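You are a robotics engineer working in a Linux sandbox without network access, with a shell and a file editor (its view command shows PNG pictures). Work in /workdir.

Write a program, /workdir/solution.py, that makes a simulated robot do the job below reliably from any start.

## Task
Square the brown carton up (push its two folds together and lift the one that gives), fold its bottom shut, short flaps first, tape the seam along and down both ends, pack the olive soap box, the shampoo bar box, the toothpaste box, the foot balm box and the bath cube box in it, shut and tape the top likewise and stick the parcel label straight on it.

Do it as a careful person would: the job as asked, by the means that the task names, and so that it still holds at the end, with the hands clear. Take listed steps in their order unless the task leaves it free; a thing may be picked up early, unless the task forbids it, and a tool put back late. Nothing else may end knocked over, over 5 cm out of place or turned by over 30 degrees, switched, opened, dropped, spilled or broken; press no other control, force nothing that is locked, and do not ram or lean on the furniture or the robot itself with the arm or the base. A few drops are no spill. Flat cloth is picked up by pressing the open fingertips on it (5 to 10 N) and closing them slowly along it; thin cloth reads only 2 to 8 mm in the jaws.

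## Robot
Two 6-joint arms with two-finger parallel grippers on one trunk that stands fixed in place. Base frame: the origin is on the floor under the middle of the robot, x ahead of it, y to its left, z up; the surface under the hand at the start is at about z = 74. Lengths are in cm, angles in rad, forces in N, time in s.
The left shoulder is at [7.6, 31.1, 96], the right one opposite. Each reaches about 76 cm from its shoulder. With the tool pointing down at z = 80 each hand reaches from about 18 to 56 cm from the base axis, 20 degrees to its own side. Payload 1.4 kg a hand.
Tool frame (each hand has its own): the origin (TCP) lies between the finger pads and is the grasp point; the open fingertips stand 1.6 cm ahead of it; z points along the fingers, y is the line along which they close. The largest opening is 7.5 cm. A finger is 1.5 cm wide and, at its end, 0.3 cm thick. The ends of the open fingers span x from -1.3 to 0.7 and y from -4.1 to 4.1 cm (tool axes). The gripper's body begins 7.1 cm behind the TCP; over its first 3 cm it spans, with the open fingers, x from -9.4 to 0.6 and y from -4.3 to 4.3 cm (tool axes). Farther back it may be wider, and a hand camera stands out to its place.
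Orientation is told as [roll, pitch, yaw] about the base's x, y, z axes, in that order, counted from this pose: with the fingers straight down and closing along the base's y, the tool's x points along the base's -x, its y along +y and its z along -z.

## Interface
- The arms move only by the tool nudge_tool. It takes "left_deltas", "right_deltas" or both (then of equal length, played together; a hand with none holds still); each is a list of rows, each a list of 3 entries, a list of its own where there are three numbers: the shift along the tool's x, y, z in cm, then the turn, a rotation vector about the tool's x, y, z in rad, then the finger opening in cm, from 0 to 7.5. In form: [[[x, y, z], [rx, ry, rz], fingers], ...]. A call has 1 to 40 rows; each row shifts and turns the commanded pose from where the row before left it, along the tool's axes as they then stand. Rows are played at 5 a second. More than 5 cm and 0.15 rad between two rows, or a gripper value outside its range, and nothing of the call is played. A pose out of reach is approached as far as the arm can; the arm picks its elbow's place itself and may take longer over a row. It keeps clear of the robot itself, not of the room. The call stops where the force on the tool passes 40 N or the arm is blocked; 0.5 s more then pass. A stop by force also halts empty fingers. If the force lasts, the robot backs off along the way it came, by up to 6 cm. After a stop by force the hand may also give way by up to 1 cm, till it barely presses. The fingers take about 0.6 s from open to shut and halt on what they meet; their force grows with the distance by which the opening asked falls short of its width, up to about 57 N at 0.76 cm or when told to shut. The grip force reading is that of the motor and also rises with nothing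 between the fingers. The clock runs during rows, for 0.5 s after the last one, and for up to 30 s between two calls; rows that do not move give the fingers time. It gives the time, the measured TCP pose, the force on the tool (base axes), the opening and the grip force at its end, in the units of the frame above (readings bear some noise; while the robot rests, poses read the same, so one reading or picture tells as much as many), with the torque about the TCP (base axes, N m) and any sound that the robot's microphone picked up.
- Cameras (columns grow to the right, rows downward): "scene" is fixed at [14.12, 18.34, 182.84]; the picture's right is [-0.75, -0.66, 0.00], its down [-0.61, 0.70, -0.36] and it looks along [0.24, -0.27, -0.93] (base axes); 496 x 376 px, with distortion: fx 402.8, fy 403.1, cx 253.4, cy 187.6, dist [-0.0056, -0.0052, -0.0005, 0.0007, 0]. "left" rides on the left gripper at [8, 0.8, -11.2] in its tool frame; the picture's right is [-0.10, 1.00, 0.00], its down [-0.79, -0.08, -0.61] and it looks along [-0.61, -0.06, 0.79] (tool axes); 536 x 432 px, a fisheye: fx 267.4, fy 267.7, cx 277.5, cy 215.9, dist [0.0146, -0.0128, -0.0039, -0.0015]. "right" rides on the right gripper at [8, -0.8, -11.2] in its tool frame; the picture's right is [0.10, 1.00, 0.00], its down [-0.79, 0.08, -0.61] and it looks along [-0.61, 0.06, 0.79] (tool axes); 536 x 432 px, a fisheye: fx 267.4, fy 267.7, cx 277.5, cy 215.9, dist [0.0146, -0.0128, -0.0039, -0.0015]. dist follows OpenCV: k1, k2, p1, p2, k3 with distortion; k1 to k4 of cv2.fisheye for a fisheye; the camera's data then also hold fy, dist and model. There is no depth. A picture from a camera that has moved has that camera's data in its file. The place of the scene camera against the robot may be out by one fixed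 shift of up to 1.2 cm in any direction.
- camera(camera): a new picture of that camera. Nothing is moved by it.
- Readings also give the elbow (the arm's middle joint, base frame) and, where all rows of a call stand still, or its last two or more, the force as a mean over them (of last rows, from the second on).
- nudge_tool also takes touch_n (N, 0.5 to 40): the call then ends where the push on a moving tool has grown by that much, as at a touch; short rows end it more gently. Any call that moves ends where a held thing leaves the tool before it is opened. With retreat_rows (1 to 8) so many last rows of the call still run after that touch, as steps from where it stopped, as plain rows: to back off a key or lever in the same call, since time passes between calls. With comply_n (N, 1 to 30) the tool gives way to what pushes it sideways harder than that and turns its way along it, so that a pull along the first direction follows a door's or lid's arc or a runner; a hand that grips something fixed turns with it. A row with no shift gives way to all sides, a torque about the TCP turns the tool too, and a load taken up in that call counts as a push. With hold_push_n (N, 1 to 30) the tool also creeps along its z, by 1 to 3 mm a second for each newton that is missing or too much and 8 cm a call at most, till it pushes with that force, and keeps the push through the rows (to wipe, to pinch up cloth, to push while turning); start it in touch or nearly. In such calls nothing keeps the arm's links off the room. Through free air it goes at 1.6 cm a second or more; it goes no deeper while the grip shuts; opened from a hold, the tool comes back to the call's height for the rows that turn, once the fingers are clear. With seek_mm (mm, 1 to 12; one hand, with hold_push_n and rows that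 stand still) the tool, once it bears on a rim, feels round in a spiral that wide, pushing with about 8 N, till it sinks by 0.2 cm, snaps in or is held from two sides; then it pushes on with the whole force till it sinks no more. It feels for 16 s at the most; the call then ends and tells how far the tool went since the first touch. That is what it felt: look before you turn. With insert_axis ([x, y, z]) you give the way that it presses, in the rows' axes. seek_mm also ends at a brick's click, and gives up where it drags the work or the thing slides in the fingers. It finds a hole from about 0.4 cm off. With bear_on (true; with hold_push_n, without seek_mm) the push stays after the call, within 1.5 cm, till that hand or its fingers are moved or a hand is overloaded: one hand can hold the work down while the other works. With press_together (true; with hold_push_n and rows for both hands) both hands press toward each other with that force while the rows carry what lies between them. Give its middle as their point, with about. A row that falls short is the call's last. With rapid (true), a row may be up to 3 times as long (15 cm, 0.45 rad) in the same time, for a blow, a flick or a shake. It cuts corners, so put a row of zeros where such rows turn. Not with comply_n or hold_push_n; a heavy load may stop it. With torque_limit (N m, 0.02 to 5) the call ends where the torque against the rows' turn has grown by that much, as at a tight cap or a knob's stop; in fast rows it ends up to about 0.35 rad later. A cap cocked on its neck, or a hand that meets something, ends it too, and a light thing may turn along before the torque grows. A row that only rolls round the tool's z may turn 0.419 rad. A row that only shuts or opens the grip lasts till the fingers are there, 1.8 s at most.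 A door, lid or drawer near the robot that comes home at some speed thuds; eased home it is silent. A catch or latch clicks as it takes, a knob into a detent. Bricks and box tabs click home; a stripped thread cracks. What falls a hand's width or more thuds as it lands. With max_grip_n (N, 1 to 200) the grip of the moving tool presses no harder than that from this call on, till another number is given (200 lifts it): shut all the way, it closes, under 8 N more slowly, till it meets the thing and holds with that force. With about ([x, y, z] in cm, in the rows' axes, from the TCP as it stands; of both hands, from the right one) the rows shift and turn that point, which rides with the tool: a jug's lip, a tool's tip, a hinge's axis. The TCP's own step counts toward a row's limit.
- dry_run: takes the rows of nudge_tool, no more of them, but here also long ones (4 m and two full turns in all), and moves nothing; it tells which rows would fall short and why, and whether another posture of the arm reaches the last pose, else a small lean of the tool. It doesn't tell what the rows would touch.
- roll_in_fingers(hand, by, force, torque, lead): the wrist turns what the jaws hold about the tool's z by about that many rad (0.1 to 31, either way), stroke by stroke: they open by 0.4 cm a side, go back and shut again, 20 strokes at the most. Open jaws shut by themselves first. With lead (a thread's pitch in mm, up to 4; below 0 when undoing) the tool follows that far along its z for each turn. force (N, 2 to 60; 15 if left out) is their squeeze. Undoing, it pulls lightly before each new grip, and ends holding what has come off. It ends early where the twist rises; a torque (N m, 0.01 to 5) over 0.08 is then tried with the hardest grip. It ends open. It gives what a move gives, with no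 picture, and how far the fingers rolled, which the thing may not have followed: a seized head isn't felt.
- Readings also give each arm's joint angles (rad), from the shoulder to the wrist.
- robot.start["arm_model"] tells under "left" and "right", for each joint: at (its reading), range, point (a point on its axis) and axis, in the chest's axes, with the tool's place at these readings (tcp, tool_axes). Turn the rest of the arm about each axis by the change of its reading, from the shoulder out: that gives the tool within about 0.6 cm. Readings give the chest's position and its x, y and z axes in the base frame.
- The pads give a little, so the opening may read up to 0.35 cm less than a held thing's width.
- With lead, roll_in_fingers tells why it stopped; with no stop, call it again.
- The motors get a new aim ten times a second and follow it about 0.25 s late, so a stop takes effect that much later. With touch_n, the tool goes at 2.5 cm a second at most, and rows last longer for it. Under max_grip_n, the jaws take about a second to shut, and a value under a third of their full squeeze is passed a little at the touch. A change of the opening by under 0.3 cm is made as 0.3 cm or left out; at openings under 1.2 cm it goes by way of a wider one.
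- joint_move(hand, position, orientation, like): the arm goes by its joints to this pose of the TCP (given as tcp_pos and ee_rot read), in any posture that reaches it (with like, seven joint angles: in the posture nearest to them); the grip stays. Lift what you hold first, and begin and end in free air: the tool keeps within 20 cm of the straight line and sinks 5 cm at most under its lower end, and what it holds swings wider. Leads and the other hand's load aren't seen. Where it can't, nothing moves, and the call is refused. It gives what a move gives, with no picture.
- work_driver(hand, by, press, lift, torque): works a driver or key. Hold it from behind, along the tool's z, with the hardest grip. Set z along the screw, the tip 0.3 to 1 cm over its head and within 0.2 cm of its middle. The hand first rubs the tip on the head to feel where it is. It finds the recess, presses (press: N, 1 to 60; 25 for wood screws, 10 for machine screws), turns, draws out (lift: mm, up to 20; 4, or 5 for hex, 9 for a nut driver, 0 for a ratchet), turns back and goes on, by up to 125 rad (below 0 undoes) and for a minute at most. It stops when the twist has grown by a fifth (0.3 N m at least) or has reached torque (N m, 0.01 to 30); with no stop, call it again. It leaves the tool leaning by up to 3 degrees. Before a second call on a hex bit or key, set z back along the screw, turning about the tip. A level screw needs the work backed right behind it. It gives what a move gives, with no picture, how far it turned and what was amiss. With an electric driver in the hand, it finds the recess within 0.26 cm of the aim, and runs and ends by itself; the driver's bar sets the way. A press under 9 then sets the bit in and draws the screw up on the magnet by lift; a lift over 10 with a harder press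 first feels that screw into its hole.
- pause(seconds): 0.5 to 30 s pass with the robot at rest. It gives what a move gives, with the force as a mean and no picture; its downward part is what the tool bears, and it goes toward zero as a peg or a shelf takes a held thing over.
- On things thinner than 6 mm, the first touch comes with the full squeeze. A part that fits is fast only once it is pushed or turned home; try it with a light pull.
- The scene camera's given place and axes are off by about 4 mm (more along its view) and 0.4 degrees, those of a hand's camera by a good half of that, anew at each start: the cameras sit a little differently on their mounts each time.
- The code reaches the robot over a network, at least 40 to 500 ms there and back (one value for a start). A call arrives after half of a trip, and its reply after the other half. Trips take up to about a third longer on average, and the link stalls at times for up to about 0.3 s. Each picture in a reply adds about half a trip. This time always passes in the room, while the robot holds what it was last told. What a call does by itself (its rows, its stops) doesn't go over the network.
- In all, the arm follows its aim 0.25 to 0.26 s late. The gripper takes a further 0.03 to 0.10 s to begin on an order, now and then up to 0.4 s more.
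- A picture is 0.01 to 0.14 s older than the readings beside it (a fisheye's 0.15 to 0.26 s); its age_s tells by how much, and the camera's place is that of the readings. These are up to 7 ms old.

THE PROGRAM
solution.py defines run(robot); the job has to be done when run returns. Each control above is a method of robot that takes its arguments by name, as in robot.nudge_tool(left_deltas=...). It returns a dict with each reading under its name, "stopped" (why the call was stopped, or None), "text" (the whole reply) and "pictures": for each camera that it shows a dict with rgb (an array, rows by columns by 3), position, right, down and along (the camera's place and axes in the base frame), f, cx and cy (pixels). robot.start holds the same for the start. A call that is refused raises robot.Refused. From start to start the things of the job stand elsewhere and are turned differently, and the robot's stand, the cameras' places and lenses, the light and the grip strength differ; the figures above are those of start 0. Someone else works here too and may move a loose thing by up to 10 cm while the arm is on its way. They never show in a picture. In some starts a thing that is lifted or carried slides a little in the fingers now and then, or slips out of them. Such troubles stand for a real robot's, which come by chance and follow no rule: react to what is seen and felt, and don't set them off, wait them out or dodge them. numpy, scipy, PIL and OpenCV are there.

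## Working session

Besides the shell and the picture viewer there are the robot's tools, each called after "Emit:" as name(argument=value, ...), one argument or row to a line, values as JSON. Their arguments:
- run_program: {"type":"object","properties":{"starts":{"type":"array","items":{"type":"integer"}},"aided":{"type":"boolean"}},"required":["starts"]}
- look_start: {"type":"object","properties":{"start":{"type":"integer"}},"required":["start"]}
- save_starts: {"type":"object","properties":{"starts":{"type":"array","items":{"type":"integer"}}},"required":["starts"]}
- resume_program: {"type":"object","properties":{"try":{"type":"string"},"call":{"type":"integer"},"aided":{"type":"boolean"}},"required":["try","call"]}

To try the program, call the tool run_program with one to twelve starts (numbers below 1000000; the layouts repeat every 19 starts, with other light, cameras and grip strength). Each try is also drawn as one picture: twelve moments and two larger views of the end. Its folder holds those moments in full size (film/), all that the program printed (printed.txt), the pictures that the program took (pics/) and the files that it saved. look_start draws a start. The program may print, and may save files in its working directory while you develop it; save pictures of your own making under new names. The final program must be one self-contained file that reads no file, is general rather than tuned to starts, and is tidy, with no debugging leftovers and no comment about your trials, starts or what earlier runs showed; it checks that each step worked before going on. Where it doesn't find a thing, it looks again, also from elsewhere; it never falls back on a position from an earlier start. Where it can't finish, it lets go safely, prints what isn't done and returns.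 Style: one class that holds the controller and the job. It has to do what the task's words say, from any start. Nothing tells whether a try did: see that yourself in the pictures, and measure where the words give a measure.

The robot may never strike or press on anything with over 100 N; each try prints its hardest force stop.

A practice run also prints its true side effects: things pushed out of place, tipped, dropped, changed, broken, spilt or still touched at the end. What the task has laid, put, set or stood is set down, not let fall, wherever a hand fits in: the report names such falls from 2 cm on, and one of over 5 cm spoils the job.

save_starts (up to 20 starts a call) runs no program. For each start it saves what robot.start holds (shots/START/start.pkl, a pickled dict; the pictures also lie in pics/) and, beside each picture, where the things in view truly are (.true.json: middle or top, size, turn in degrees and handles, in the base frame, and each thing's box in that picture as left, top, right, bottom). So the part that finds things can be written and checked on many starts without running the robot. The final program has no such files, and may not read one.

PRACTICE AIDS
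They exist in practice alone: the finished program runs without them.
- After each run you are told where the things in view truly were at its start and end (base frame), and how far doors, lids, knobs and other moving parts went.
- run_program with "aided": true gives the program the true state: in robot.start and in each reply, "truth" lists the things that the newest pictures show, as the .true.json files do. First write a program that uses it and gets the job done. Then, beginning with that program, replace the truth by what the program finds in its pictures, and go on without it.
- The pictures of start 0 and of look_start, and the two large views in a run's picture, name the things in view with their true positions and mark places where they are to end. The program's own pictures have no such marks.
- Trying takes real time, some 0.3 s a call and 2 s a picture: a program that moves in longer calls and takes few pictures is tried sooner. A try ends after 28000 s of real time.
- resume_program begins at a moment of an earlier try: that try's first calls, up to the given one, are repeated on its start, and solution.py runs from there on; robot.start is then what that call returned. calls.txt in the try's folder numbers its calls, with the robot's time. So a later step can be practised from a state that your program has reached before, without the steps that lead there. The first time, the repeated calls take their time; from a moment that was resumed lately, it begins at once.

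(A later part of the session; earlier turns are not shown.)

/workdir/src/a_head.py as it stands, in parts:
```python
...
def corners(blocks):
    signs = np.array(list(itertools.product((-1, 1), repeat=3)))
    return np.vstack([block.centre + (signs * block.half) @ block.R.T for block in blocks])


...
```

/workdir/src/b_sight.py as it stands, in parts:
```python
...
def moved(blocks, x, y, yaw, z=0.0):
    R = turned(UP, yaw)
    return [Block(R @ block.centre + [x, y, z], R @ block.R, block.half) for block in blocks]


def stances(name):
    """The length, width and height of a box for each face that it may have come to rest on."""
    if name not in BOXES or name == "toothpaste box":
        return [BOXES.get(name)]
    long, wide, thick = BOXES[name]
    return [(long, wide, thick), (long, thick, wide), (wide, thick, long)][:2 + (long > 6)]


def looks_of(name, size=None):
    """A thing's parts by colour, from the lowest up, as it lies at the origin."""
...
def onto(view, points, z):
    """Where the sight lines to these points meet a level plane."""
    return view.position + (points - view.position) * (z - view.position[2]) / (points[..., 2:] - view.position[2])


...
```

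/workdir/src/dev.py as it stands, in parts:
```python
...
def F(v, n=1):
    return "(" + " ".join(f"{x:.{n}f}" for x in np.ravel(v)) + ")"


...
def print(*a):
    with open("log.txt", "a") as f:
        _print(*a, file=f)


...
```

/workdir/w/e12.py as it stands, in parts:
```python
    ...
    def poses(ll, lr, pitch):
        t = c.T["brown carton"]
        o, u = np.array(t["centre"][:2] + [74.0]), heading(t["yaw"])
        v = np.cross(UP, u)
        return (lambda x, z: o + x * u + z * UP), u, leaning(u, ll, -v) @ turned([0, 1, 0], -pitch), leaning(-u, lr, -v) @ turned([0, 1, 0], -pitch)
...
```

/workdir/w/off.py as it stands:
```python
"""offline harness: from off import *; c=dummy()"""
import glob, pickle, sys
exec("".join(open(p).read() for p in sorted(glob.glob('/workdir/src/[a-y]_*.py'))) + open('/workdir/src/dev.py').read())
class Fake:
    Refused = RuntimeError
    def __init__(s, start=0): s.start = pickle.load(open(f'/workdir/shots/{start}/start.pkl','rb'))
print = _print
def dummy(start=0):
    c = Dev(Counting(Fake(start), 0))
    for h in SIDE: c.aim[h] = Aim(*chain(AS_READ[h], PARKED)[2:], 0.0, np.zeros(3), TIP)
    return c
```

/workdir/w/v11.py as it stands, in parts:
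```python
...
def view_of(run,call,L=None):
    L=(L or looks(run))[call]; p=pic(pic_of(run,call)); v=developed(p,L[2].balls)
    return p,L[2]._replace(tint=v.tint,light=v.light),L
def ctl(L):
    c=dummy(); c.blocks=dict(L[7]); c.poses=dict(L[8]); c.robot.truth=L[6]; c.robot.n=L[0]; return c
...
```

```bash
cd /workdir; pkill -f mc.py; tail -8 runs/087_start317/calls.txt | cut -c1-250; ls -la runs/087_start317/ runs/087_start317/pics | tail -22; free -m; df -h /workdir | tail -1; du -sh runs
```

```text
85 204.1 s nudge_tool
86 204.2 s camera
87 215.4 s nudge_tool
88 218.9 s nudge_tool
89 225.7 s nudge_tool
90 225.9 s camera
91 233.4 s nudge_tool
92 233.6 s camera
-rw-r--r-- 1 agent agent    273 Jan  1  1970 058_right.json
-rw-r--r-- 1 agent agent 325489 Jan  1  1970 058_right.png
-rw-r--r-- 1 agent agent    272 Jan  1  1970 060_right.json
-rw-r--r-- 1 agent agent 310407 Jan  1  1970 060_right.png
-rw-r--r-- 1 agent agent    276 Jan  1  1970 063_scene.json
-rw-r--r-- 1 agent agent 247638 Jan  1  1970 063_scene.png
-rw-r--r-- 1 agent agent    275 Jan  1  1970 066_right.json
-rw-r--r-- 1 agent agent 304258 Jan  1  1970 066_right.png
-rw-r--r-- 1 agent agent    274 Jan  1  1970 081_left.json
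-rw-r--r-- 1 agent agent 339329 Jan  1  1970 081_left.png
-rw-r--r-- 1 agent agent    273 Jan  1  1970 092_left.json
-rw-r--r-- 1 agent agent 347793 Jan  1  1970 092_left.png
-rw-r--r-- 1 agent agent    276 Jan  1  1970 102_scene.json
-rw-r--r-- 1 agent agent 247577 Jan  1  1970 102_scene.png
-rw-r--r-- 1 agent agent    276 Jan  1  1970 103_scene.json
-rw-r--r-- 1 agent agent 247856 Jan  1  1970 103_scene.png
-rw-r--r-- 1 agent agent    276 Jan  1  1970 109_scene.json
-rw-r--r-- 1 agent agent 247665 Jan  1  1970 109_scene.png
-rw-r--r-- 1 agent agent    276 Jan  1  1970 114_scene.json
-rw-r--r-- 1 agent agent 247472 Jan  1  1970 114_scene.png
-rw-r--r-- 1 agent agent    274 Jan  1  1970 116_left.json
-rw-r--r-- 1 agent agent 340166 Jan  1  1970 116_left.png
               total        used        free      shared  buff/cache   available
Mem:            3984         342        3417          13         458        3642
Swap:              0           0           0
/dev/vda        252G  4.2G   77G   6% /
2.4G	runs
```

View /workdir/runs/087_start317/film.png

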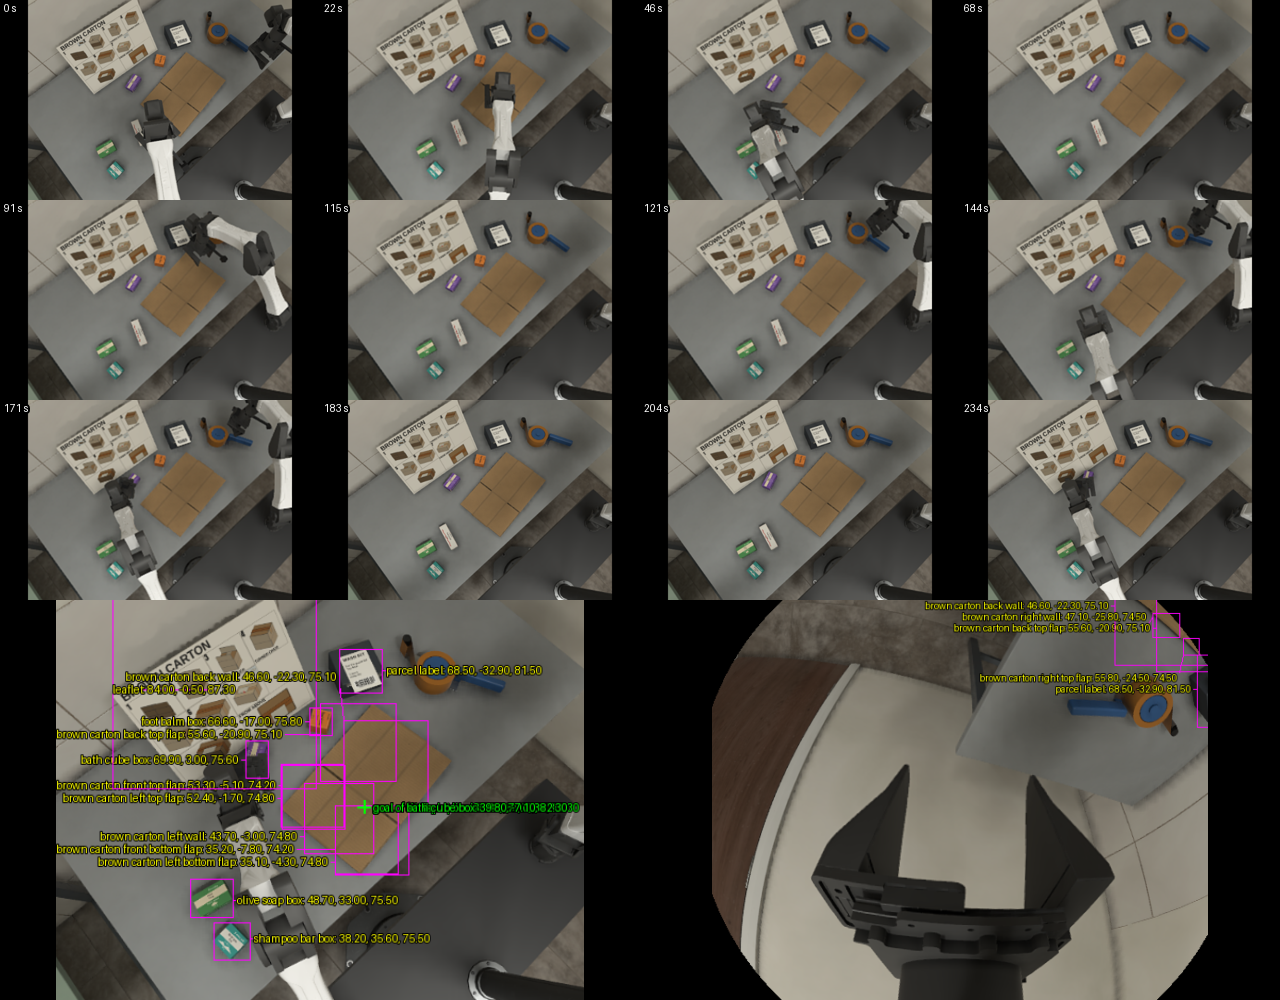

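```bash
cd /workdir/w; cat v11.py; cat see.py; cat lg.sh
```

```text
"""v11.py name run:call ... draws the thing as believed after that look"""
from vis import *
def looks(run):
    out={}
    with open(f'/workdir/runs/{run}/looks.pkl','rb') as f:
        while True:
            try: L=revive(pickle.load(f)); out[L[0]]=L
            except EOFError: return out
def view_of(run,call,L=None):
    L=(L or looks(run))[call]; p=pic(pic_of(run,call)); v=developed(p,L[2].balls)
    return p,L[2]._replace(tint=v.tint,light=v.light),L
def ctl(L):
    c=dummy(); c.blocks=dict(L[7]); c.poses=dict(L[8]); c.robot.truth=L[6]; c.robot.n=L[0]; return c
if __name__=="__main__":
  ims=[]
  for a in sys.argv[2:]:
    run,call=a.split(':'); run=run.replace('_','_start'); p,v,L=view_of(run,int(call)); c=ctl(L)
    name=sys.argv[1]; ok=c.find(name,v,c.poses.get(name,(48,-48))[:2],14)
    im=canvas(p)
    t=c.poses.get(name,c.true_of(name))
    if t is not None:
        cols,bl=zip(*((co,b) for co,bs in looks_of(name) for b in bs)); draw(im,v,moved(bl,*t),cols,screens=c.screens(name))
    ims.append(im)
  sheet(ims,3)
"""see.py cols scale run:call[:x0,y0,x1,y1] ... (run may be left out after the first)"""
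from vis import *
ims=[]; run=None
for a in sys.argv[3:]:
    p=a.split(':')
    if '_' in p[0]: run=p.pop(0).replace('_','_start')
    im=cv2.imread(pic_of(run,int(p[0])))
    if len(p)>1: c=[int(v) for v in p[1].split(',')]; im=im[c[1]:c[3],c[0]:c[2]]
    sc=float(sys.argv[2]); im=cv2.resize(im,None,fx=sc,fy=sc,interpolation=cv2.INTER_CUBIC if sc>1 else cv2.INTER_AREA)
    cv2.putText(im,run[-3:]+':'+p[0],(3,14),0,0.5,(0,255,255),1); ims.append(im)
sheet(ims,int(sys.argv[1]))
#!/bin/bash
# lg.sh RUN_START FROM TO : log lines between two call numbers
f=/workdir/runs/${1%_*}_start${1#*_}/log.txt
awk -v a=$2 -v b=$3 '{ if (match($0,/(T|R|L |\[|call |TROUBLE [a-z0-9]+ )[0-9]+[] hs]/)) { s=substr($0,RSTART,RLENGTH); gsub(/TROUBLE [a-z0-9]+ /,"",s); gsub(/[^0-9]/,"",s); if ($0 !~ /choose|pair|clear|slip|lead|foot_top|tilt /) n=s+0 } if (n>=a && n<=b) print }' $f | grep -v "find.*s\]\|cpu\|MOVED\[" | cut -c1-${4:-200}
```

```bash
cd /workdir/w; cat > /tmp/t.py <<'E'
from v11 import *
p,v,L=view_of("087_start317",92); c=ctl(L)
print(F(v.position))
for size in stances("bath cube box"):
    parts=looks_of("bath cube box",size); z=parts[-1][1][0].centre[2]; middle=c.poses["bath cube box"][:2]
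    print(size,max(np.abs(onto(v,corners(moved(parts[0][1],*middle,y)),z)[:,:2]-middle).max() for y in range(0,180,10)))
E
./py /tmp/t.py; ./py see.py 3 0.8 087_317:73 92 
```

```text
(54.5 17.8 82.6)
(8.5, 4.6, 3.2) 10.916838967270067
(8.5, 3.2, 4.6) 16.19955643774837
(4.6, 3.2, 8.5) 974.4165050219513
```

```bash
cd /workdir; w/lg.sh 087_302 400 416 190; echo; w/lg.sh 087_311 284 300 190; echo; w/lg.sh 087_318 60 78 190; echo; grep -h -B1 -A2 "came down" runs/087_start*/log.txt | grep "came\|picked\|gun" | cut -c1-60 | head -30
```

```text
   find[400h] shampoo 0.00/0.79/(-0.1) (46 43 107) err (-1.2 -0.1 0.3)
  T402 picked shampoo bar box wall=90 fbf=91 ftf=1 ([45.6, 5.5, 79.2], -42.0, 90) 
       l: e=(-0.5 -0.6 -0.1) f=(2.0 1.0 -3.2) g=0.0 
      top 1 (0.27 0.00)
   SEE[406] (39.5 -0.8 79.3) yaw -42 sh 90 fl (0 1 1 -2) agree 0.95 sup 0.82 (1.16) | err (-0.7 -0.2) yaw 0.2 sh 0.0  [45.6, 5.5, 79.2] | exp (0.0 -0.0) 0 -0
   changed 0.0
!! TROUBLE p1 406 the shampoo bar box is not in the fingers | None | pick < pack < pack_box < pack_box
Trouble: the shampoo bar box is not in the fingers.
      top 1 (0.27 0.00)
      top 0 (0.30 0.00)
      top -1 (0.28 0.00)
      top 0 (0.15 0.00)
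   SEE[407] (39.5 -0.8 79.3) yaw -42 sh 90 fl (-0 3 1 -1) agree 0.95 sup 0.83 (1.16 0.88 0.94 0.95) | err (-0.7 -0.2) yaw 0.1 sh 0.1  [45.6, 5.5, 79.2] | exp (0.0 0.0) 0 -0
      top 1 (0.27 0.00)
   SEE[408] (39.5 -0.8 79.3) yaw -42 sh 90 fl (-0 0 1 -2) agree 0.95 sup 0.82 (1.16) | err (-0.6 -0.2) yaw 0.2 sh 0.1  [45.6, 5.5, 79.2] | exp (-0.0 -0.0) -0 -0
   choose pack the shampoo bar box [(-1.21, 'left', ((1, -45, 0, 0), 0, 0))]
      clear ['0.8 l1 10', '0.9 l1 (-7 -5 -6)', '0.9 l1 (-7 -5 -6)', '1.0 l1 (-7 -5 -6)', '1.7 l0 (-1 5 -4)', '4.7 s0 (0 -4 1)'] tcp (-7.3 2.6 3.7)
   find[410h] shampoo 0.60/0.78/(-0.1) (42 40 111) err (-1.1 -0.2 -0.1)
  T412 picked shampoo bar box wall=90 bbf=91 fbf=91 ftf=1 ([45.6, 5.5, 79.2], -42.0, 90) 
       l: e=(-0.5 -0.6 -0.2) f=(2.3 1.3 -3.4) g=5.7 
      still (1.00 0.30)

   find[284h] foot ba 0.00/0.97/(-0.9) (47 49 119) err (-0.3 0.1 3.6)
  T286 picked foot balm box wall=88 ftf=1 ([45.4, 6.3, 79.2], -42.0, 90) 
       l: e=(0.0 0.1 0.0) f=(0.0 -0.0 -0.0) g=0.0 
      top 1 (0.42 0.00)
   SEE[290] (39.5 -0.0 79.3) yaw -42 sh 90 fl (-1 5 2 -0) agree 0.92 sup 0.93 (1.15) | err (-0.4 -0.2) yaw -0.4 sh 0.1  [45.4, 6.3, 79.2] | exp (0.0 -0.0) -0 -0
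   changed 0.0
!! TROUBLE p2 290 the foot balm box is not in the fingers | None | pick < pack < pack_box < pack_box
Trouble: the foot balm box is not in the fingers.
      top 1 (0.42 0.00)
      top 1 (0.42 0.00)
   SEE[291] (39.5 0.0 79.3) yaw -43 sh 90 fl (-1 5 2 -0) agree 0.92 sup 0.93 (1.16 1.14 1.11 1.10 0.99 0.98 0.95) | err (-0.4 -0.2) yaw -0.5 sh 0.1  [45.4, 6.3, 79.2] | exp (0.0 -0.0) 0 -0
      top 1 (0.42 0.00)
   SEE[292] (39.5 -0.0 79.3) yaw -42 sh 90 fl (-1 5 2 -0) agree 0.92 sup 0.93 (1.15) | err (-0.4 -0.2) yaw -0.5 sh 0.1  [45.4, 6.3, 79.2] | exp (0.0 0.0) -0 -0
   choose pack the foot balm box [(-1.27, 'left', ((2, -40, 0, 0), 0, 0))]
      clear ['0.7 s0 (-7 5 -6)', '0.7 s0 (-7 5 -6)', '0.7 s0 (-7 5 -6)', '1.0 l1 (-1 -5 -6)', '1.8 l1 (-1 -5 -6)', '5.1 s0 (0 3 1)'] tcp (-7.5 -2.6 3.9)
   find[294h] foot ba 0.63/0.82/(-0.2) (39 56 116) err (-1.6 0.4 2.7)
  T296 picked foot balm box wall=0  ([45.4, 6.3, 79.2], -42.0, 90) 
       l: e=(0.2 -0.0 0.1) f=(-0.0 0.6 -0.8) g=4.97 
      still (1.00 0.46)

   laid[62] gun (42 -51 24) err (1.2 -0.4 0.5)
   choose move the shampoo bar box [(-0.00, 'left', ((1, -20, 0, 0), ((46.0, 43.0, 75.5), 0), 180))]
   find[64h] shampoo 0.00/0.95/(-0.1) (24 9 5) err (0.2 0.0 -0.8)
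      came down (1.72 1.29)
  T67 picked shampoo bar box wall=2  ([28.8, -8.2, 74.2], -64.0, 0) 
       l: e=(4.1 -0.9 3.1) f=(1.9 -9.1 -29.5) g=0.84 
!! TROUBLE room 67 the shampoo bar box is not in the fingers | None | pick < put_aside < fetch < clear_site
Trouble: the shampoo bar box is not in the fingers.
   choose move the shampoo bar box [(-0.00, 'left', ((1, -20, 0, 0), ((46.0, 43.0, 75.5), 0), 180))]
   find[76h] shampoo 0.55/0.95/(-0.5) (32 9 6) err (0.3 -0.1 -1.0)
  T78 picked shampoo bar box wall=2  ([29.2, -8.3, 74.2], -65.0, 0) 
       l: e=(-0.0 -0.1 0.1) f=(0.1 -0.1 -0.8) g=5.5 

      came down (1.72 1.29)
  T67 picked shampoo bar box wall=2  ([28.8, -8.2, 74.2], -6
```

```bash
cd /workdir; grep -A3 "move the shampoo" runs/086_start318/log.txt | head -5 | cut -c1-160; grep -n "MOVED" runs/087_start318/log.txt | head -3| cut -c1-160; sed -n 60,70p runs/087_start318/calls.txt; awk '/^== fold1/,0' runs/087_start318/log.txt | grep -v "find.*s\]\| top " | cut -c1-170 | head -90
```

```text
   choose move the shampoo bar box [(-0.00, 'left', ((1, -20, 0, 0), ((46.0, 43.0, 75.5), 0), 180))]
   find[64h] shampoo 0.00/0.95/(-0.1) (24 9 5) err (0.3 0.0 -0.8)
  T66 picked shampoo bar box wall=2  ([28.6, -7.9, 74.2], -62.0, 0) 
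       l: e=(0.0 0.0 0.1) f=(0.2 -0.5 -2.1) g=5.5 
51:   ** MOVED[65] shampoo bar box [23.8, 9.3, 75.5] 96.0 -> [30.3, 9.6, 75.5] 96.0 hand 7
256:   ** MOVED[295] blue tape gun [41.6, -50.5, 79.9] 26.0 -> [40.5, -52.2, 76.9] 22.0 hand 9
60 125.3 s nudge_tool
61 127.7 s nudge_tool
62 128.9 s nudge_tool
63 135.0 s nudge_tool
64 135.1 s camera
65 136.8 s nudge_tool
66 137.6 s nudge_tool
67 144.2 s nudge_tool
68 145.8 s nudge_tool
69 147.2 s nudge_tool
70 148.6 s nudge_tool
== fold1 call 202 t=482
   cpu 55
   find[205h] gun 0.00/0.97/(0.4) (41 -51 23) err (0.2 -0.7 -0.4)
  T208 gun wall=0 ftf=2 ([35.6, -13.6, 87.1], -30.0, 90) 
       r: e=(-0.2 0.1 0.2) f=(0.9 0.3 -0.5) g=2.18 
   choose hold the flaps down [(-0.0, 'left', (30,))]
      still (1.00 0.29)
  T213 hold wall=88 bbf=90 fbf=90 lbf=97 rbf=96 ([35.6, -13.6, 87.1], -30.0, 90) 
       l: e=(-0.6 0.6 -0.2) f=(0.7 -0.5 -16.8) g=5.58 
  R214 (-8.0 4.0 -5.0) -> (-7.6 0.1 4.0) f (0.0 0.1 0.2) [35.6, -13.6, 87.1] -30.0 
      roller (2 46 49 47 0 0 0) (0.6 0.7 0.8) seam (0.10 0.06 -0.32)
  R217 (-8.0 1.2 -5.0 0.0 3.0 -5.5) -> (-7.7 -5.8 1.6) f (0.1 0.3 -3.9) [35.6, -13.6, 87.1] -30.0 
  R218 (-16.5 -5.4 -5.0) -> (-16.1 -0.4 -4.9) f (0.3 0.2 -0.8) [35.6, -13.6, 87.1] -30.0 
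  R219 (-13.0 -5.4 -5.0 4.5) -> (-12.8 -0.4 -5.3) f (4.6 -0.8 0.1) [35.6, -13.6, 87.1] -30.0 
  R220 (-12.8 -1.7 -5.0 7.0 -1.0) -> (-12.2 -0.6 -1.4) f (7.0 0.2 0.2) [35.6, -13.5, 87.2] -30.0  heard: rip
  R221 (-12.8 -0.6 -5.0 6.5 -1.0) -> (-12.3 -0.6 -0.3) f (6.7 0.1 0.0) [35.5, -13.5, 87.2] -30.0  heard: rip
  R222 (-12.8 -0.4 -5.0 0.8) -> (-12.9 -0.5 -0.1) f (1.2 0.4 -0.7) [35.6, -13.5, 87.1] -30.0 
  R223 (-10.4 2.3 -5.0 0.0 -0.5) -> (-10.1 -0.3 2.6) f (0.0 -0.8 0.2) [35.6, -13.5, 87.1] -30.0 
  R224 (-10.1 1.6 -5.0 0.8 9.0) -> (-9.4 -0.6 1.6) f (0.7 0.0 -8.9) [35.6, -13.6, 87.1] -30.0  heard: rip
  R225 (-9.2 1.6 -5.0 1.2 11.0) -> (-8.6 -0.5 1.6) f (1.2 -0.5 -10.7) [35.6, -13.6, 87.1] -30.0 
  R226 (-7.7 1.6 -5.0 1.2 11.0) -> (-7.4 -0.4 1.5) f (1.2 -0.6 -10.4) [35.6, -13.6, 87.1] -30.0  heard: rip
  R227 (-6.2 1.6 -5.0 1.2 11.0) -> (-6.0 -0.4 1.6) f (1.2 -0.9 -10.4) [35.6, -13.6, 87.1] -30.0 
  R228 (-4.7 1.6 -5.0 1.2 11.0) -> (-4.6 -0.3 1.5) f (1.2 -1.3 -10.1) [35.6, -13.6, 87.1] -30.0  heard: rip
  R229 (-3.2 1.6 -5.0 1.2 11.0) -> (-3.1 -0.3 1.6) f (1.2 -0.9 -10.2) [35.6, -13.6, 87.1] -30.0  heard: rip
  T232 steady wall=88 bbf=90 fbf=90 lbf=97 rbf=96 ([35.5, -13.6, 87.1], -30.0, 90) 
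       l: e=(-0.2 0.7 -0.8) f=(0.3 -2.5 -15.1) g=0.0 
  R233 (-1.7 1.6 -1.0 1.2 11.0) -> (-0.6 -0.5 1.5) f (0.8 -0.8 -10.5) [35.5, -13.7, 87.1] -30.0  heard: rip
  R234 (-0.1 1.6 4.0 1.2 11.0) -> (1.0 -0.6 1.6) f (0.8 -0.4 -11.0) [35.5, -13.7, 87.1] -30.0  heard: rip
  R235 (1.5 1.6 10.0 1.2 11.0) -> (2.4 -0.4 1.6) f (0.8 -0.3 -10.9) [35.5, -13.7, 87.1] -30.0  heard: rip
  R236 (3.1 1.6 17.0 1.2 10.5) -> (4.2 -0.3 1.7) f (0.7 0.2 -11.1) [35.5, -13.7, 87.1] -30.0 
  R237 (4.7 1.6 25.0 1.2 10.0) -> (5.7 -0.0 1.7) f (0.6 0.1 -10.6) [35.5, -13.7, 87.1] -30.0  heard: rip
  R238 (6.3 1.6 33.0 1.2 9.5) -> (7.3 0.0 1.8) f (0.0 0.9 -11.1) [35.5, -13.7, 87.1] -30.0  heard: rip
  R239 (7.8 1.6 42.0 1.2 9.0) -> (9.0 -0.1 1.7) f (-1.2 2.0 -11.4) [35.5, -13.7, 87.1] -30.0  heard: rip
  R240 (9.4 1.6 50.0 1.2 7.5) -> (10.6 -0.1 1.6) f (-2.2 2.7 -10.1) [35.5, -13.7, 87.1] -30.0  heard: rip
  R241 (11.0 1.6 50.0 1.0 7.0) -> (12.0 -0.3 1.5) f (-1.9 2.3 -9.7) [35.5, -13.7, 87.1] -30.0 
  R242 (11.8 1.6 50.0 1.0 7.0) -> (14.9 -0.3 -1.1) f (-2.4 2.2 -5.6) [35.5, -13.7, 87.1] -30.0 
  R243 (14.9 -1.0 50.0) -> (15.7 -0.3 -1.0) f (-2.5 2.3 -1.8) [35.5, -13.7, 87.1] -30.0 
  R244 (13.4 -1.0 50.0 -3.0 0.8) -> (13.2 -1.0 -0.7) f (-5.8 3.4 -4.2) [35.7, -13.8, 87.1] -30.0 
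  R245 (13.2 -6.0 50.0 -5.0 1.0) -> (12.4 -1.3 -5.6) f (-6.7 2.7 -3.5) [36.7, -14.3, 87.1] -27.0  heard: rip
  R246 (14.7 -5.4 40.0) -> (15.1 -0.1 -5.5) f (0.3 -0.8 -0.3) [36.7, -14.3, 87.1] -27.0 
  R247 (16.2 -4.5 30.0) -> (16.8 0.2 -4.6) f (0.8 -2.1 1.2) [36.7, -14.3, 87.1] -27.0 
  R248 (18.2 -3.9 30.0) -> (18.8 -0.1 -3.7) f (-0.3 -0.0 -0.8) [36.7, -14.3, 87.1] -27.0 
  R249 (20.2 -3.3 30.0) -> (20.8 -0.0 -3.3) f (0.2 -1.3 0.3) [36.7, -14.3, 87.1] -27.0  heard: snap
   laid[257] gun (41 -51 23) err (-0.2 -0.9 -0.4)
   SEE[259] (41.5 -7.3 87.1) yaw -27 sh 88 fl (90 90 90 90) agree 0.96 sup 0.78 (1.16 0.73 1.10 1.13 1.13 1.14 1.14) | err (0.9 -0.2) yaw -0.1 sh 0.0  [36.7, -14.3, 87.1]
      tape (9 9 9 9 9 9 9 9 9 9 9) (0.88 0.89 0.88 0.89 0.90 0.89 0.89 0.89 0.92 0.92 0.92)
      tape (9 0 0) (1.09 0.44 0.38)
!! TROUBLE tape1 261 the tape does not lie along the seam and down both ends | None | tape_shut < attempt
Trouble: the tape does not lie along the seam and down both ends.
   SEE[265] (41.2 -7.1 87.1) yaw -27 sh 87 fl (90 51 90 48) agree 0.95 sup 0.82 (1.16 0.78 1.10 1.12 1.13 1.14 1.14) | err (0.3 0.1) yaw -0.4 sh 0.0  [36.7, -14.3, 87.1] 
   choose fold a long flap [(-1.57, 'left', (-5, (0, 60, 45)))]
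      slip ['(1.17)']
      flap 267 (-1.9 6.3 -0.1 -0.1) bbf=90 rbf=96 fbf=90 lbf=97 [36.7, -14.3, 87.1]
      flap 268 (11.9 6.5 -0.2 -0.6) bbf=90 rbf=96 fbf=90 lbf=97 [36.7, -14.3, 87.1]
      flap 269 (26.7 6.0 0.1 -0.1) bbf=90 rbf=96 fbf=90 lbf=97 [36.7, -14.3, 87.1]
      flap 270 (43.2 6.1 -0.3 -0.2) bbf=90 rbf=96 fbf=90 lbf=97 [36.7, -14.3, 87.1]
      flap 271 (62.0 5.7 0.1 -0.2) bbf=90 rbf=96 fbf=90 lbf=97 [36.7, -14.3, 87.1]
      flap 272 (81.6 5.5 -0.1 -0.3) bbf=90 rbf=96 fbf=90 lbf=97 [36.7, -14.3, 87.1]
  T273 pushed wall=88 bbf=90 btf=-1 fbf=90 lbf=97 rbf=96 ([36.7, -14.4, 87.1], -27.0, 90) 
       l: e=(-0.8 0.8 -1.0) f=(0.9 -1.6 -14.4) g=0.0 
   choose fold a long flap [(-0.33, 'right', (-5, (100, 70, 0)))]
      slip ['(0.05)']
      flap 275 (-1.9 6.7 -0.5 -0.2) bbf=90 rbf=96 fbf=90 lbf=97 [36.7, -14.4, 87.1]
      flap 276 (8.5 6.6 0.3 0.2) bbf=90 rbf=96 fbf=90 lbf=97 [36.7, -14.4, 87.1]
      flap 277 (19.7 6.7 -0.6 -0.0) bbf=90 rbf=96 fbf=90 lbf=97 [36.7, -14.4, 87.1]
      flap 278 (30.2 6.7 -0.1 -0.4) bbf=90 rbf=96 fbf=90 lbf=97 [36.7, -14.4, 87.1]
      flap 279 (42.2 6.2 -0.8 -0.8) bbf=90 rbf=96 fbf=90 lbf=97 [36.7, -14.4, 87.1]
      flap 280 (56.1 5.7 -1.0 -0.8) bbf=90 rbf=96 fbf=90 lbf=97 [36.7, -14.4, 87.1]
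      flap 281 (70.5 5.4 -0.6 -0.9) bbf=90 fbf=90 rbf=96 lbf=97 [36.7, -14.4, 87.1]
      flap 282 (85.2 5.1 -0.1 -0.6) bbf=90 fbf=90 rbf=96 lbf=97 [36.7, -14.4, 87.1]
  T283 pushed wall=88 bbf=90 fbf=90 ftf=2 lbf=97 rbf=96 ([36.7, -14.4, 87.1], -27.0, 90) 
       r: e=(-0.8 -0.5 -0.2) f=(0.4 1.1 -16.5) g=0.0 
   SEE[287] (41.3 -7.0 87.1) yaw -27 sh 86 fl (90 71 90 48) agree 0.96 sup 0.82 (1.17 0.70 1.10 1.12 1.14 1.15 1.16) | err (0.3 0.1) yaw -0.4 sh 0.0  [36.8, -14.1, 87.1] 
   find[290h] gun 0.00/0.95/(0.5) (42 -51 22) err (0.2 -0.7 -0.6)
  T293 gun wall=0  ([36.8, -14.1, 87.1], -27.0, 90) 
       r: e=(-0.2 0.1 0.1) f=(0.8 0.2 -0.5) g=2.18 
   ** MOVED[295] blue tape gun [41.6, -50.5, 79.9] 26.0 -> [40.5, -52.2, 76.9] 22.0 hand 9
!! TROUBLE tape1 295 the gun has slipped out of the fingers | stopped in row 1 (right hand): the held thing left the tool; the commanded pose is now the measured one | pl
Trouble: the gun has slipped out of the fingers.
   SEE[299] (41.3 -7.0 87.1) yaw -27 sh 86 fl (90 71 90 47) agree 0.96 sup 0.83 (1.17 0.70 1.09 1.12 1.14 1.15 1.16) | err (0.3 0.1) yaw -0.4 sh 0.0  [36.8, -14.1, 87.1] 
   find[302h] gun 0.00/0.98/(0.4) (41 -53 22) err (0.2 -0.7 -0.5)
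  T305 gun wall=0  ([36.8, -14.1, 87.1], -27.0, 90) 
       r: e=(-0.0 -0.1 0.1) f=(1.0 0.1 -0.3) g=2.18 
   choose hold the flaps down [(-0.0, 'left', (30,))]
      still (1.00 0.42)
  T310 hold wall=88 bbf=90 fbf=90 lbf=97 rbf=96 ([36.6, -14.4, 87.1], -27.0, 90) 
       l: e=(-1.9 1.4 -0.2) f=(3.2 -1.7 -19.9) g=5.54 
  R311 (-8.0 4.0 -5.0) -> (-8.1 -0.0 4.0) f (-0.0 0.0 -0.1) [36.6, -14.4, 87.1] -27.0 
      roller (51 0 0 0 0 0 0) (-0.5) seam (-0.10 -0.01 -0.11)
  R314 (-8.0 1.2 -5.0 0.0 3.0 -5.5) -> (-8.2 -5.5 1.5) f (0.2 0.5 -3.8) [36.6, -14.4, 87.1] -27.0 
```

```bash
cd /workdir; grep -n "  tape (\|roller (\|TROUBLE" runs/087_start318/log.txt runs/087_start302/log.txt | cut -c6-150; cd w; ./py see.py 3 0.8 087_318:261 363 453 543 087_302:282 087_318:216
```

```text
087_start318/log.txt:55:!! TROUBLE room 67 the shampoo bar box is not in the fingers | None | pick < put_aside < fetch < clear_site
087_start318/log.txt:180:      roller (2 46 49 47 0 0 0) (0.6 0.7 0.8) seam (0.10 0.06 -0.32)
087_start318/log.txt:216:      tape (9 9 9 9 9 9 9 9 9 9 9) (0.88 0.89 0.88 0.89 0.90 0.89 0.89 0.89 0.92 0.92 0.92)
087_start318/log.txt:217:      tape (9 0 0) (1.09 0.44 0.38)
087_start318/log.txt:218:!! TROUBLE tape1 261 the tape does not lie along the seam and down both ends | None | tape_shut < attempt
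087_start318/log.txt:257:!! TROUBLE tape1 295 the gun has slipped out of the fingers | stopped in row 1 (right hand): the held thing left the too
087_start318/log.txt:276:      roller (51 0 0 0 0 0 0) (-0.5) seam (-0.10 -0.01 -0.11)
087_start318/log.txt:313:      tape (9 9 9 9 9 9 9 9 9 9 9) (0.88 0.89 0.88 0.88 0.89 0.88 0.90 0.91 0.92 0.94 0.92)
087_start318/log.txt:314:      tape (9 9 9) (1.09 1.05 1.04)
087_start318/log.txt:315:      tape (0 0 0) (0.60 0.59 0.55)
087_start318/log.txt:316:!! TROUBLE tape1 363 the tape does not lie along the seam and down both ends | None | tape_shut < attempt
087_start318/log.txt:360:      roller (52 0 0 0 0 0 0) (-0.4) seam (0.10 0.17 -0.10)
087_start318/log.txt:397:      tape (9 9 9 9 9 9 9 9 9 9 9) (0.87 0.87 0.87 0.89 0.89 0.90 0.89 0.90 0.89 0.90 0.92)
087_start318/log.txt:398:      tape (9 9 9) (1.06 1.09 1.09)
087_start318/log.txt:399:      tape (0 0 0) (0.54 0.54 0.52)
087_start318/log.txt:400:!! TROUBLE tape1 453 the tape does not lie along the seam and down both ends | None | tape_shut < attempt
087_start318/log.txt:444:      roller (52 0 0 0 0 0 0) (-0.3) seam (0.20 0.14 -0.13)
087_start318/log.txt:481:      tape (9 9 9 9 9 9 9 9 9 9 9) (0.86 0.87 0.89 0.88 0.90 0.90 0.90 0.90 0.90 0.91 0.92)
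087_start318/log.txt:482:      tape (9 9 9) (1.07 1.06 1.06)
087_start318/log.txt:483:      tape (0 0 0) (0.58 0.57 0.55)
087_start318/log.txt:484:!! TROUBLE tape1 543 the tape does not lie along the seam and down both ends | None | tape_shut < attempt
087_start302/log.txt:188:      roller (50 17 36 48 45 0 0) (-0.4 -0.1 -0.1) seam (0.20 0.14 -0.58)
087_start302/log.txt:238:      tape (9 8 1 7 0 0 0 0 0 0 0) (0.95 0.70 0.59 0.66 0.40 0.41 0.40 0.40 0.41 0.40 0.39)
087_start302/log.txt:239:!! TROUBLE tape1 282 the tape does not lie along the seam and down both ends | None | tape_shut < attempt
087_start302/log.txt:286:      roller (49 0 18 0 0 0 0) (-0.7) seam (0.10 0.10 -0.35)
087_start302/log.txt:323:      tape (9 9 9 9 9 9 9 9 9 9 9) (0.93 0.94 0.95 0.95 0.96 0.96 0.97 1.00 0.98 0.97 0.98)
087_start302/log.txt:324:      tape (9 9 9) (1.13 1.11 1.11)
087_start302/log.txt:325:      tape (9 9 9) (0.73 0.70 0.72)
087_start302/log.txt:370:!! TROUBLE p1 406 the shampoo bar box is not in the fingers | None | pick < pack < pack_box < pack_box
087_start302/log.txt:562:      roller (20 50 47 44 40 0 0) (-0.3 -0.2 -0.3 -0.3) seam (-0.20 0.08 -0.23)
087_start302/log.txt:601:      tape (9 9 9 9 9 9 9 9 9 9 9) (0.93 0.93 0.92 0.96 0.94 0.96 0.97 0.99 1.00 0.98 0.96)
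087_start302/log.txt:602:      tape (9 9 9) (1.05 1.02 1.00)
087_start302/log.txt:603:      tape (9 9 9) (0.86 0.83 0.85)
```

View /workdir/w/m.png

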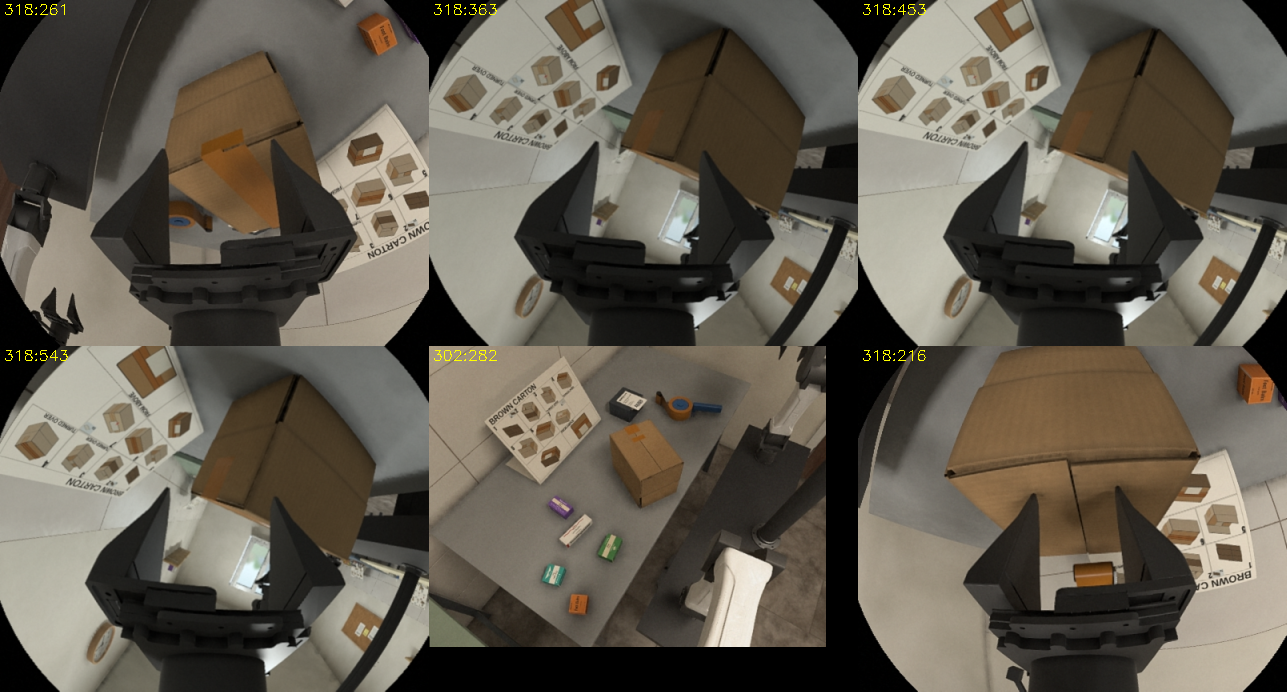

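```bash
cd /workdir; cat w/r1.py; python3 w/r1.py 'runs/08[67]_start*' | cut -c1-200; w/lg.sh 087_302 236 275 150
```

```text
import re,glob,sys
for f in sorted(glob.glob(sys.argv[1]+'/log.txt')):
    rows=[]
    for l in open(f):
        m=re.match(r'\s+R(\d+) \(([^)]*)\) -> \(([^)]*)\) f \(([^)]*)\)(.*)',l)
        if m:
            a=[float(x) for x in m[2].split()]; p=[float(x) for x in m[3].split()]; F=[float(x) for x in m[4].split()]
            rows.append((int(m[1]),a,p,F,('r' if 'rip' in m[5] else '')+('S' if 'snap' in m[5] else '')))
        elif 'tape (' in l and rows:
            k=next((i for i,r in enumerate(rows) if r[1][2]>=33),None)
            if k: print(f[-11:-8],rows[0][0],'lv',rows[k][1][1],' '.join(f"{r[2][0]:.1f}"+(f"/{r[2][2]:.1f}" if r[2][2]<r[1][1]-1 or r[1][1]<0.5 else '')+r[4] for r in rows[k:] if r[1][2]!=30 or 'S' in r[4]))
            rows=[]
303 189 lv 1.5 6.5r 8.3r 9.9 11.0r 13.9/-0.9 14.1/-1.0 12.8/-1.3r 12.4/-6.0r 14.6/-5.6 21.9/-2.7S
303 420 lv 1.4 6.5r 8.0 9.7r 11.1r 12.3 15.5/-2.4 15.8/-1.5 13.0/-1.0 12.9/-6.1rS 14.6/-5.6 22.1/-2.8S
305 198 lv 1.3 6.5r 8.5r 10.0r 11.2 13.7/-0.2 13.9/-1.0 12.8/-1.4r 12.5/-6.1r 14.3/-5.6 21.9/-2.8S
305 453 lv 1.9 6.8r 8.3 10.0r 11.2r 12.0 15.0/-1.3 15.2/-1.1 13.6/-0.9r 13.6/-5.8rS 15.3/-5.4 23.0/-2.4S
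311 187 lv 1.7 7.0r 8.4 10.1r 11.2r 14.2/-0.3 14.7/-1.0 13.1/-1.5 13.0/-6.0r 14.8/-5.5 22.2/-2.6S
312 190 lv 1.4 6.8r 8.3r 9.9r 11.1 14.0/-1.6 14.1/-1.2 12.6/-1.2r 12.2/-6.1r 14.0/-5.6 21.7/-2.9S
312 454 lv 1.8 6.7r 8.5r 10.1 11.2r 11.9 15.0/-1.8 15.4/-1.7 13.1/-1.3 13.0/-6.1rS 15.0/-5.7 22.7/-2.9S
314 203 lv 1.5 7.1r 8.8r 10.6r 13.7/-2.1 13.9/-1.4 12.2/-1.1r 12.2/-5.9r 13.8/-5.4 21.4/-2.6S
314 433 lv 1.3 6.6r 8.2r 9.8r 11.0 13.8/-1.3 13.7/-1.3 12.4/-1.5 12.4/-6.3rS 13.8/-5.7 21.4/-2.7S
315 163 lv 1.6 6.7r 8.6r 10.1 11.4r 14.1/-1.1 14.4/-1.0 13.2/-1.2r 12.9/-6.0r 14.9/-5.6 22.4/-2.7S
315 395 lv 1.5 6.8r 8.3 9.7r 11.1r 11.9 15.0/-1.9 15.2/-1.7 13.0/-1.3 13.0/-6.2rS 14.8/-5.8 22.1/-2.9S
316 174 lv 1.5 6.8r 8.5r 10.3r 11.3 14.2/-1.6 14.4/-1.1 12.8/-1.3r 12.4/-6.0r 14.5/-5.7 21.8/-2.7S
316 403 lv 1.3 6.9r 8.5r 10.2r 11.3 14.0/-1.3 13.9/-1.2 12.8/-1.3r 12.8/-6.2rS 14.3/-5.7 21.8/-2.8S
318 200 lv 2.0 6.9r 8.6r 10.2 11.3r 14.3/0.2 14.9/-0.6 13.4/-0.8r 13.5/-5.5r 15.3/-5.2 22.9/-2.3S
318 445 lv 2.1 6.7r 8.5 10.1r 11.5 12.2 15.2/-0.5 15.4/-0.7 13.9/-0.6rS 13.9/-5.6 15.7/-5.0 23.3/-2.1S
318 529 lv 2.2 7.0 8.7 10.1 11.2 12.0 12.9 16.0/-1.3 16.6/-1.1 14.2/-0.9 14.2/-5.7 16.3/-5.3
318 630 lv 1.7 7.0r 8.5 10.1r 11.2r 11.9 15.0/-1.1 15.3/-1.3 13.7/-1.2r 13.7/-6.0rS 15.3/-5.6 22.9/-2.6S
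366 182 lv 1.6 6.8r 8.4r 9.8 11.0r 11.9 15.0/-1.9 15.4/-1.1 13.0/-0.9 12.5/-5.9r 14.9/-5.6 22.1/-2.6S
366 416 lv 1.4 7.1r 8.6r 9.9r 11.2 14.1/-1.2 14.3/-1.1 12.9/-1.3 12.8/-6.1rS 14.6/-5.4 22.2/-2.6S
302 223 lv 1.3 6.2S 7.9 9.3 10.8 11.6 14.3/-2.4 14.3/-1.4 12.8/-1.1 12.8/-5.8 14.2/-5.5
302 322 lv 1.6 6.4r 8.1r 9.7 11.0r 13.9/-1.5 14.1/-0.9 12.8/-0.9r 12.9/-5.7r 14.6/-5.3 22.2/-2.5S
302 581 lv 1.6 6.7r 8.3r 9.9 11.2r 14.0/-0.1 14.4/-0.8 13.0/-1.3r 13.1/-5.8rS 14.8/-5.6 22.4/-2.5S
304 188 lv 1.7 6.6r 8.3 9.8r 11.0r 14.2/-1.3 14.4/-1.1 12.8/-1.0r 12.8/-5.9r 14.5/-5.6 22.0/-2.6S
304 421 lv 1.6 6.7r 8.2 9.9r 11.2r 12.0 14.7/-1.7 14.8/-1.2 13.0/-1.0r 12.9/-6.0rS 14.6/-5.5 22.1/-2.6S
306 167 lv 1.2 6.9r 8.3r 10.1r 11.8 14.6/-2.6 14.8/-1.7 12.5/-1.2 11.9/-6.1r 14.3/-5.9 21.9/-2.9S
306 412 lv 1.2 7.2r 8.6r 10.2r 11.5 14.3/-1.9 14.4/-1.5 12.7/-1.4r 12.7/-6.1rS 14.5/-5.7 22.0/-2.8S
307 161 lv 1.1 6.3r 7.9r 9.5 10.9r 13.6/-1.5 13.7/-1.3 12.5/-1.3r 11.9/-6.0r 13.9/-5.7 21.6/-2.7S
308 184 lv 1.6 6.7r 8.5r 10.1r 13.2/-0.1 13.5/-0.6 12.4/-1.1r 12.4/-6.0r 14.1/-5.6 21.7/-2.4S
308 419 lv 1.6 6.7r 8.5r 10.1 11.3r 13.8/-0.0 14.2/-1.3 12.7/-1.7r 12.8/-6.6rS 14.5/-5.9 22.1/-2.9S
309 192 lv 1.5 6.5 8.4r 9.9 11.4r 12.4 15.1/-1.0 15.5/-0.9 13.3/-0.8r 12.9/-5.5r 15.2/-5.3 22.7/-2.4S
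310 200 lv 2.3 7.0r 8.6 10.4r 11.5r 12.5 15.4/-1.2 15.5/-0.6 13.6/-0.5 13.4/-5.4r 15.4/-5.0 22.8/-2.0S
310 458 lv 1.5 7.1r 8.6r 10.1 11.5r 14.2/-1.1 14.4/-1.1 12.9/-1.2r 12.9/-6.1rS 14.5/-5.4 22.1/-2.6S
311 187 lv 1.7 6.9r 8.3 10.1r 11.2 14.2/-0.6 14.5/-0.9 13.0/-1.2 12.9/-5.9r 14.8/-5.4 22.0/-2.6S
313 183 lv 2.1 6.7r 8.6r 10.1 11.3r 14.3/-1.2 14.5/-0.7 13.0/-0.6r 13.0/-5.2r 14.9/-4.9 22.4/-2.0S
313 417 lv 1.5 7.0r 8.4r 10.0 11.4r 14.6/-1.2 14.8/-1.3 12.8/-1.2r 12.8/-6.0rS 14.7/-5.5 22.2/-2.6S
318 214 lv 1.6 7.3r 9.0r 10.6r 12.0 14.9/-1.1 15.7/-1.0 13.2/-0.7 12.4/-5.6r 15.1/-5.5 20.8/-3.3S
318 311 lv 1.5 6.4r 8.1r 9.7 10.8r 13.6/-1.1 13.9/-0.9 12.7/-0.9r 12.8/-5.7r 14.3/-5.4 22.1/-2.5S
318 402 lv 1.3 6.3r 8.3r 9.6 11.6r 13.8/-1.9 14.1/-1.3 12.6/-1.0r 12.6/-5.7r 14.2/-5.4 21.9/-2.5S
318 492 lv 1.4 6.6r 8.3r 9.8 11.5r 14.1/-2.2 14.4/-1.2 12.7/-0.9 12.7/-5.6r 14.5/-5.4 22.1/-2.4S
  R236 (-6.6 1.3 -5.0 1.2 11.0) -> (-7.7 1.1 1.5) f (1.3 -0.7 -10.7) [38.4, -13.3, 87.1] -31.0 
  R237 (-5.1 1.3 -5.0 1.2 11.0) -> (-6.2 1.2 1.5) f (1.3 -1.1 -10.5) [38.4, -13.3, 87.1] -31.0 
  R238 (-3.6 1.3 -5.0 1.2 11.0) -> (-4.5 1.3 1.5) f (1.2 -1.5 -10.3) [38.4, -13.3, 87.1] -31.0 
  R239 (-8.1 1.3 -5.0 1.2 11.0) -> (-5.3 0.8 1.5) f (-0.1 -1.9 -10.6) [38.4, -13.3, 87.1] -31.0 
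  R240 (-6.6 1.3 -5.0 1.2 11.0) -> (-5.0 0.9 1.5) f (0.2 -1.9 -10.8) [38.4, -13.3, 87.1] -31.0 
  R241 (-5.1 1.3 -5.0 1.2 11.0) -> (-4.8 0.9 1.5) f (0.8 -0.9 -11.0) [38.4, -13.3, 87.1] -31.0  heard: snap, rip
  R242 (-3.6 1.3 -5.0 1.2 11.0) -> (-4.1 1.1 1.5) f (1.1 -1.0 -10.7) [38.4, -13.3, 87.1] -31.0 
  T245 steady wall=90 bbf=91 fbf=91 lbf=99 rbf=99 ([38.4, -13.4, 87.1], -31.0, 90) 
       l: e=(-0.1 0.6 -0.3) f=(0.0 -2.2 -15.6) g=0.0 
  R246 (-2.1 1.3 -1.0 1.2 11.0) -> (-2.2 1.0 1.5) f (1.0 -1.0 -10.6) [38.4, -13.4, 87.1] -31.0 
  R247 (-0.5 1.3 4.0 1.2 11.0) -> (-0.6 1.1 1.6) f (1.0 -1.1 -10.5) [38.4, -13.4, 87.1] -31.0 
  R248 (1.1 1.3 10.0 1.2 11.0) -> (1.0 1.2 1.6) f (1.1 -1.0 -10.3) [38.4, -13.4, 87.1] -31.0 
  R249 (-2.1 1.3 -1.0 1.2 11.0) -> (0.0 1.1 1.5) f (-0.1 -2.2 -10.1) [38.4, -13.4, 87.1] -31.0 
  R250 (-0.5 1.3 4.0 1.2 11.0) -> (0.5 1.2 1.6) f (0.4 -1.3 -10.7) [38.4, -13.4, 87.1] -31.0 
  R251 (1.1 1.3 10.0 1.2 11.0) -> (1.3 1.2 1.6) f (0.9 -1.0 -10.6) [38.4, -13.4, 87.1] -31.0 
  R252 (2.7 1.3 17.0 1.2 10.5) -> (2.6 1.5 1.7) f (1.4 -1.4 -9.5) [38.4, -13.4, 87.1] -31.0 
  R253 (4.3 1.3 25.0 1.2 10.0) -> (4.2 1.7 1.7) f (1.8 -1.9 -8.5) [38.4, -13.4, 87.1] -31.0 
  R254 (-0.5 1.3 4.0 1.2 11.0) -> (2.6 1.3 1.5) f (-0.7 -2.8 -10.1) [38.4, -13.4, 87.1] -31.0 
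  R255 (1.1 1.3 10.0 1.2 11.0) -> (3.1 1.3 1.6) f (-0.2 -1.3 -11.1) [38.4, -13.4, 87.1] -31.0 
  R256 (2.7 1.3 17.0 1.2 10.5) -> (3.5 1.4 1.7) f (0.4 -0.8 -10.5) [38.4, -13.4, 87.1] -31.0 
  R257 (4.3 1.3 25.0 1.2 10.0) -> (4.4 1.5 1.8) f (1.3 -1.1 -9.3) [38.4, -13.4, 87.1] -31.0 
  R258 (5.8 1.3 33.0 1.2 9.5) -> (6.2 1.6 1.8) f (1.4 -1.2 -8.9) [38.4, -13.4, 87.1] -31.0  heard: snap
  R259 (7.4 1.3 42.0 1.2 9.0) -> (7.9 1.5 1.8) f (0.9 -0.4 -9.3) [38.4, -13.4, 87.1] -31.0 
  R260 (9.0 1.3 50.0 1.2 7.5) -> (9.3 1.6 1.8) f (1.9 -1.5 -7.1) [38.4, -13.4, 87.1] -31.0 
  R261 (10.6 1.8 50.0 1.0 7.0) -> (10.8 1.5 1.9) f (3.0 -2.9 -5.3) [38.4, -13.4, 87.1] -31.0 
  R262 (11.4 1.8 50.0 1.0 7.0) -> (11.6 1.5 1.8) f (3.1 -2.9 -5.2) [38.4, -13.4, 87.1] -31.0 
  R263 (12.2 1.8 50.0 1.0 7.0) -> (14.3 0.1 -2.4) f (3.0 -3.7 1.4) [38.4, -13.4, 87.1] -31.0 
  R264 (14.3 -0.8 50.0) -> (14.3 1.0 -1.4) f (3.3 -4.1 3.0) [38.4, -13.4, 87.1] -31.0 
  R265 (12.8 -0.8 50.0 -3.0 0.8) -> (12.8 1.0 -1.1) f (-0.8 -2.6 0.9) [38.5, -13.4, 87.1] -30.0 
  R266 (12.8 -5.8 50.0 -5.0 1.0) -> (12.8 0.9 -5.8) f (-3.8 -1.6 -0.4) [38.5, -13.4, 87.1] -30.0 
  R267 (14.3 -5.2 40.0) -> (14.2 0.8 -5.5) f (2.0 -2.6 2.2) [38.5, -13.4, 87.1] -30.0 
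  R268 (15.8 -4.3 30.0) -> (15.7 1.0 -4.7) f (2.2 -3.7 3.8) [38.5, -13.4, 87.1] -30.0 
  R269 (17.8 -3.7 30.0) -> (17.6 1.2 -3.6) f (1.3 -2.8 2.4) [38.5, -13.4, 87.1] -30.0 
  R270 (19.8 -3.1 30.0) -> (19.7 1.1 -3.2) f (1.5 -3.3 2.8) [38.5, -13.4, 87.1] -30.0 
  R271 (21.8 -2.5 30.0) -> (21.8 1.2 -2.6) f (1.4 -3.4 2.9) [38.5, -13.4, 87.1] -30.0 
  R272 (23.8 -1.9 30.0) -> (23.8 1.0 -1.9) f (0.9 -2.3 1.9) [38.5, -13.4, 87.1] -30.0 
```

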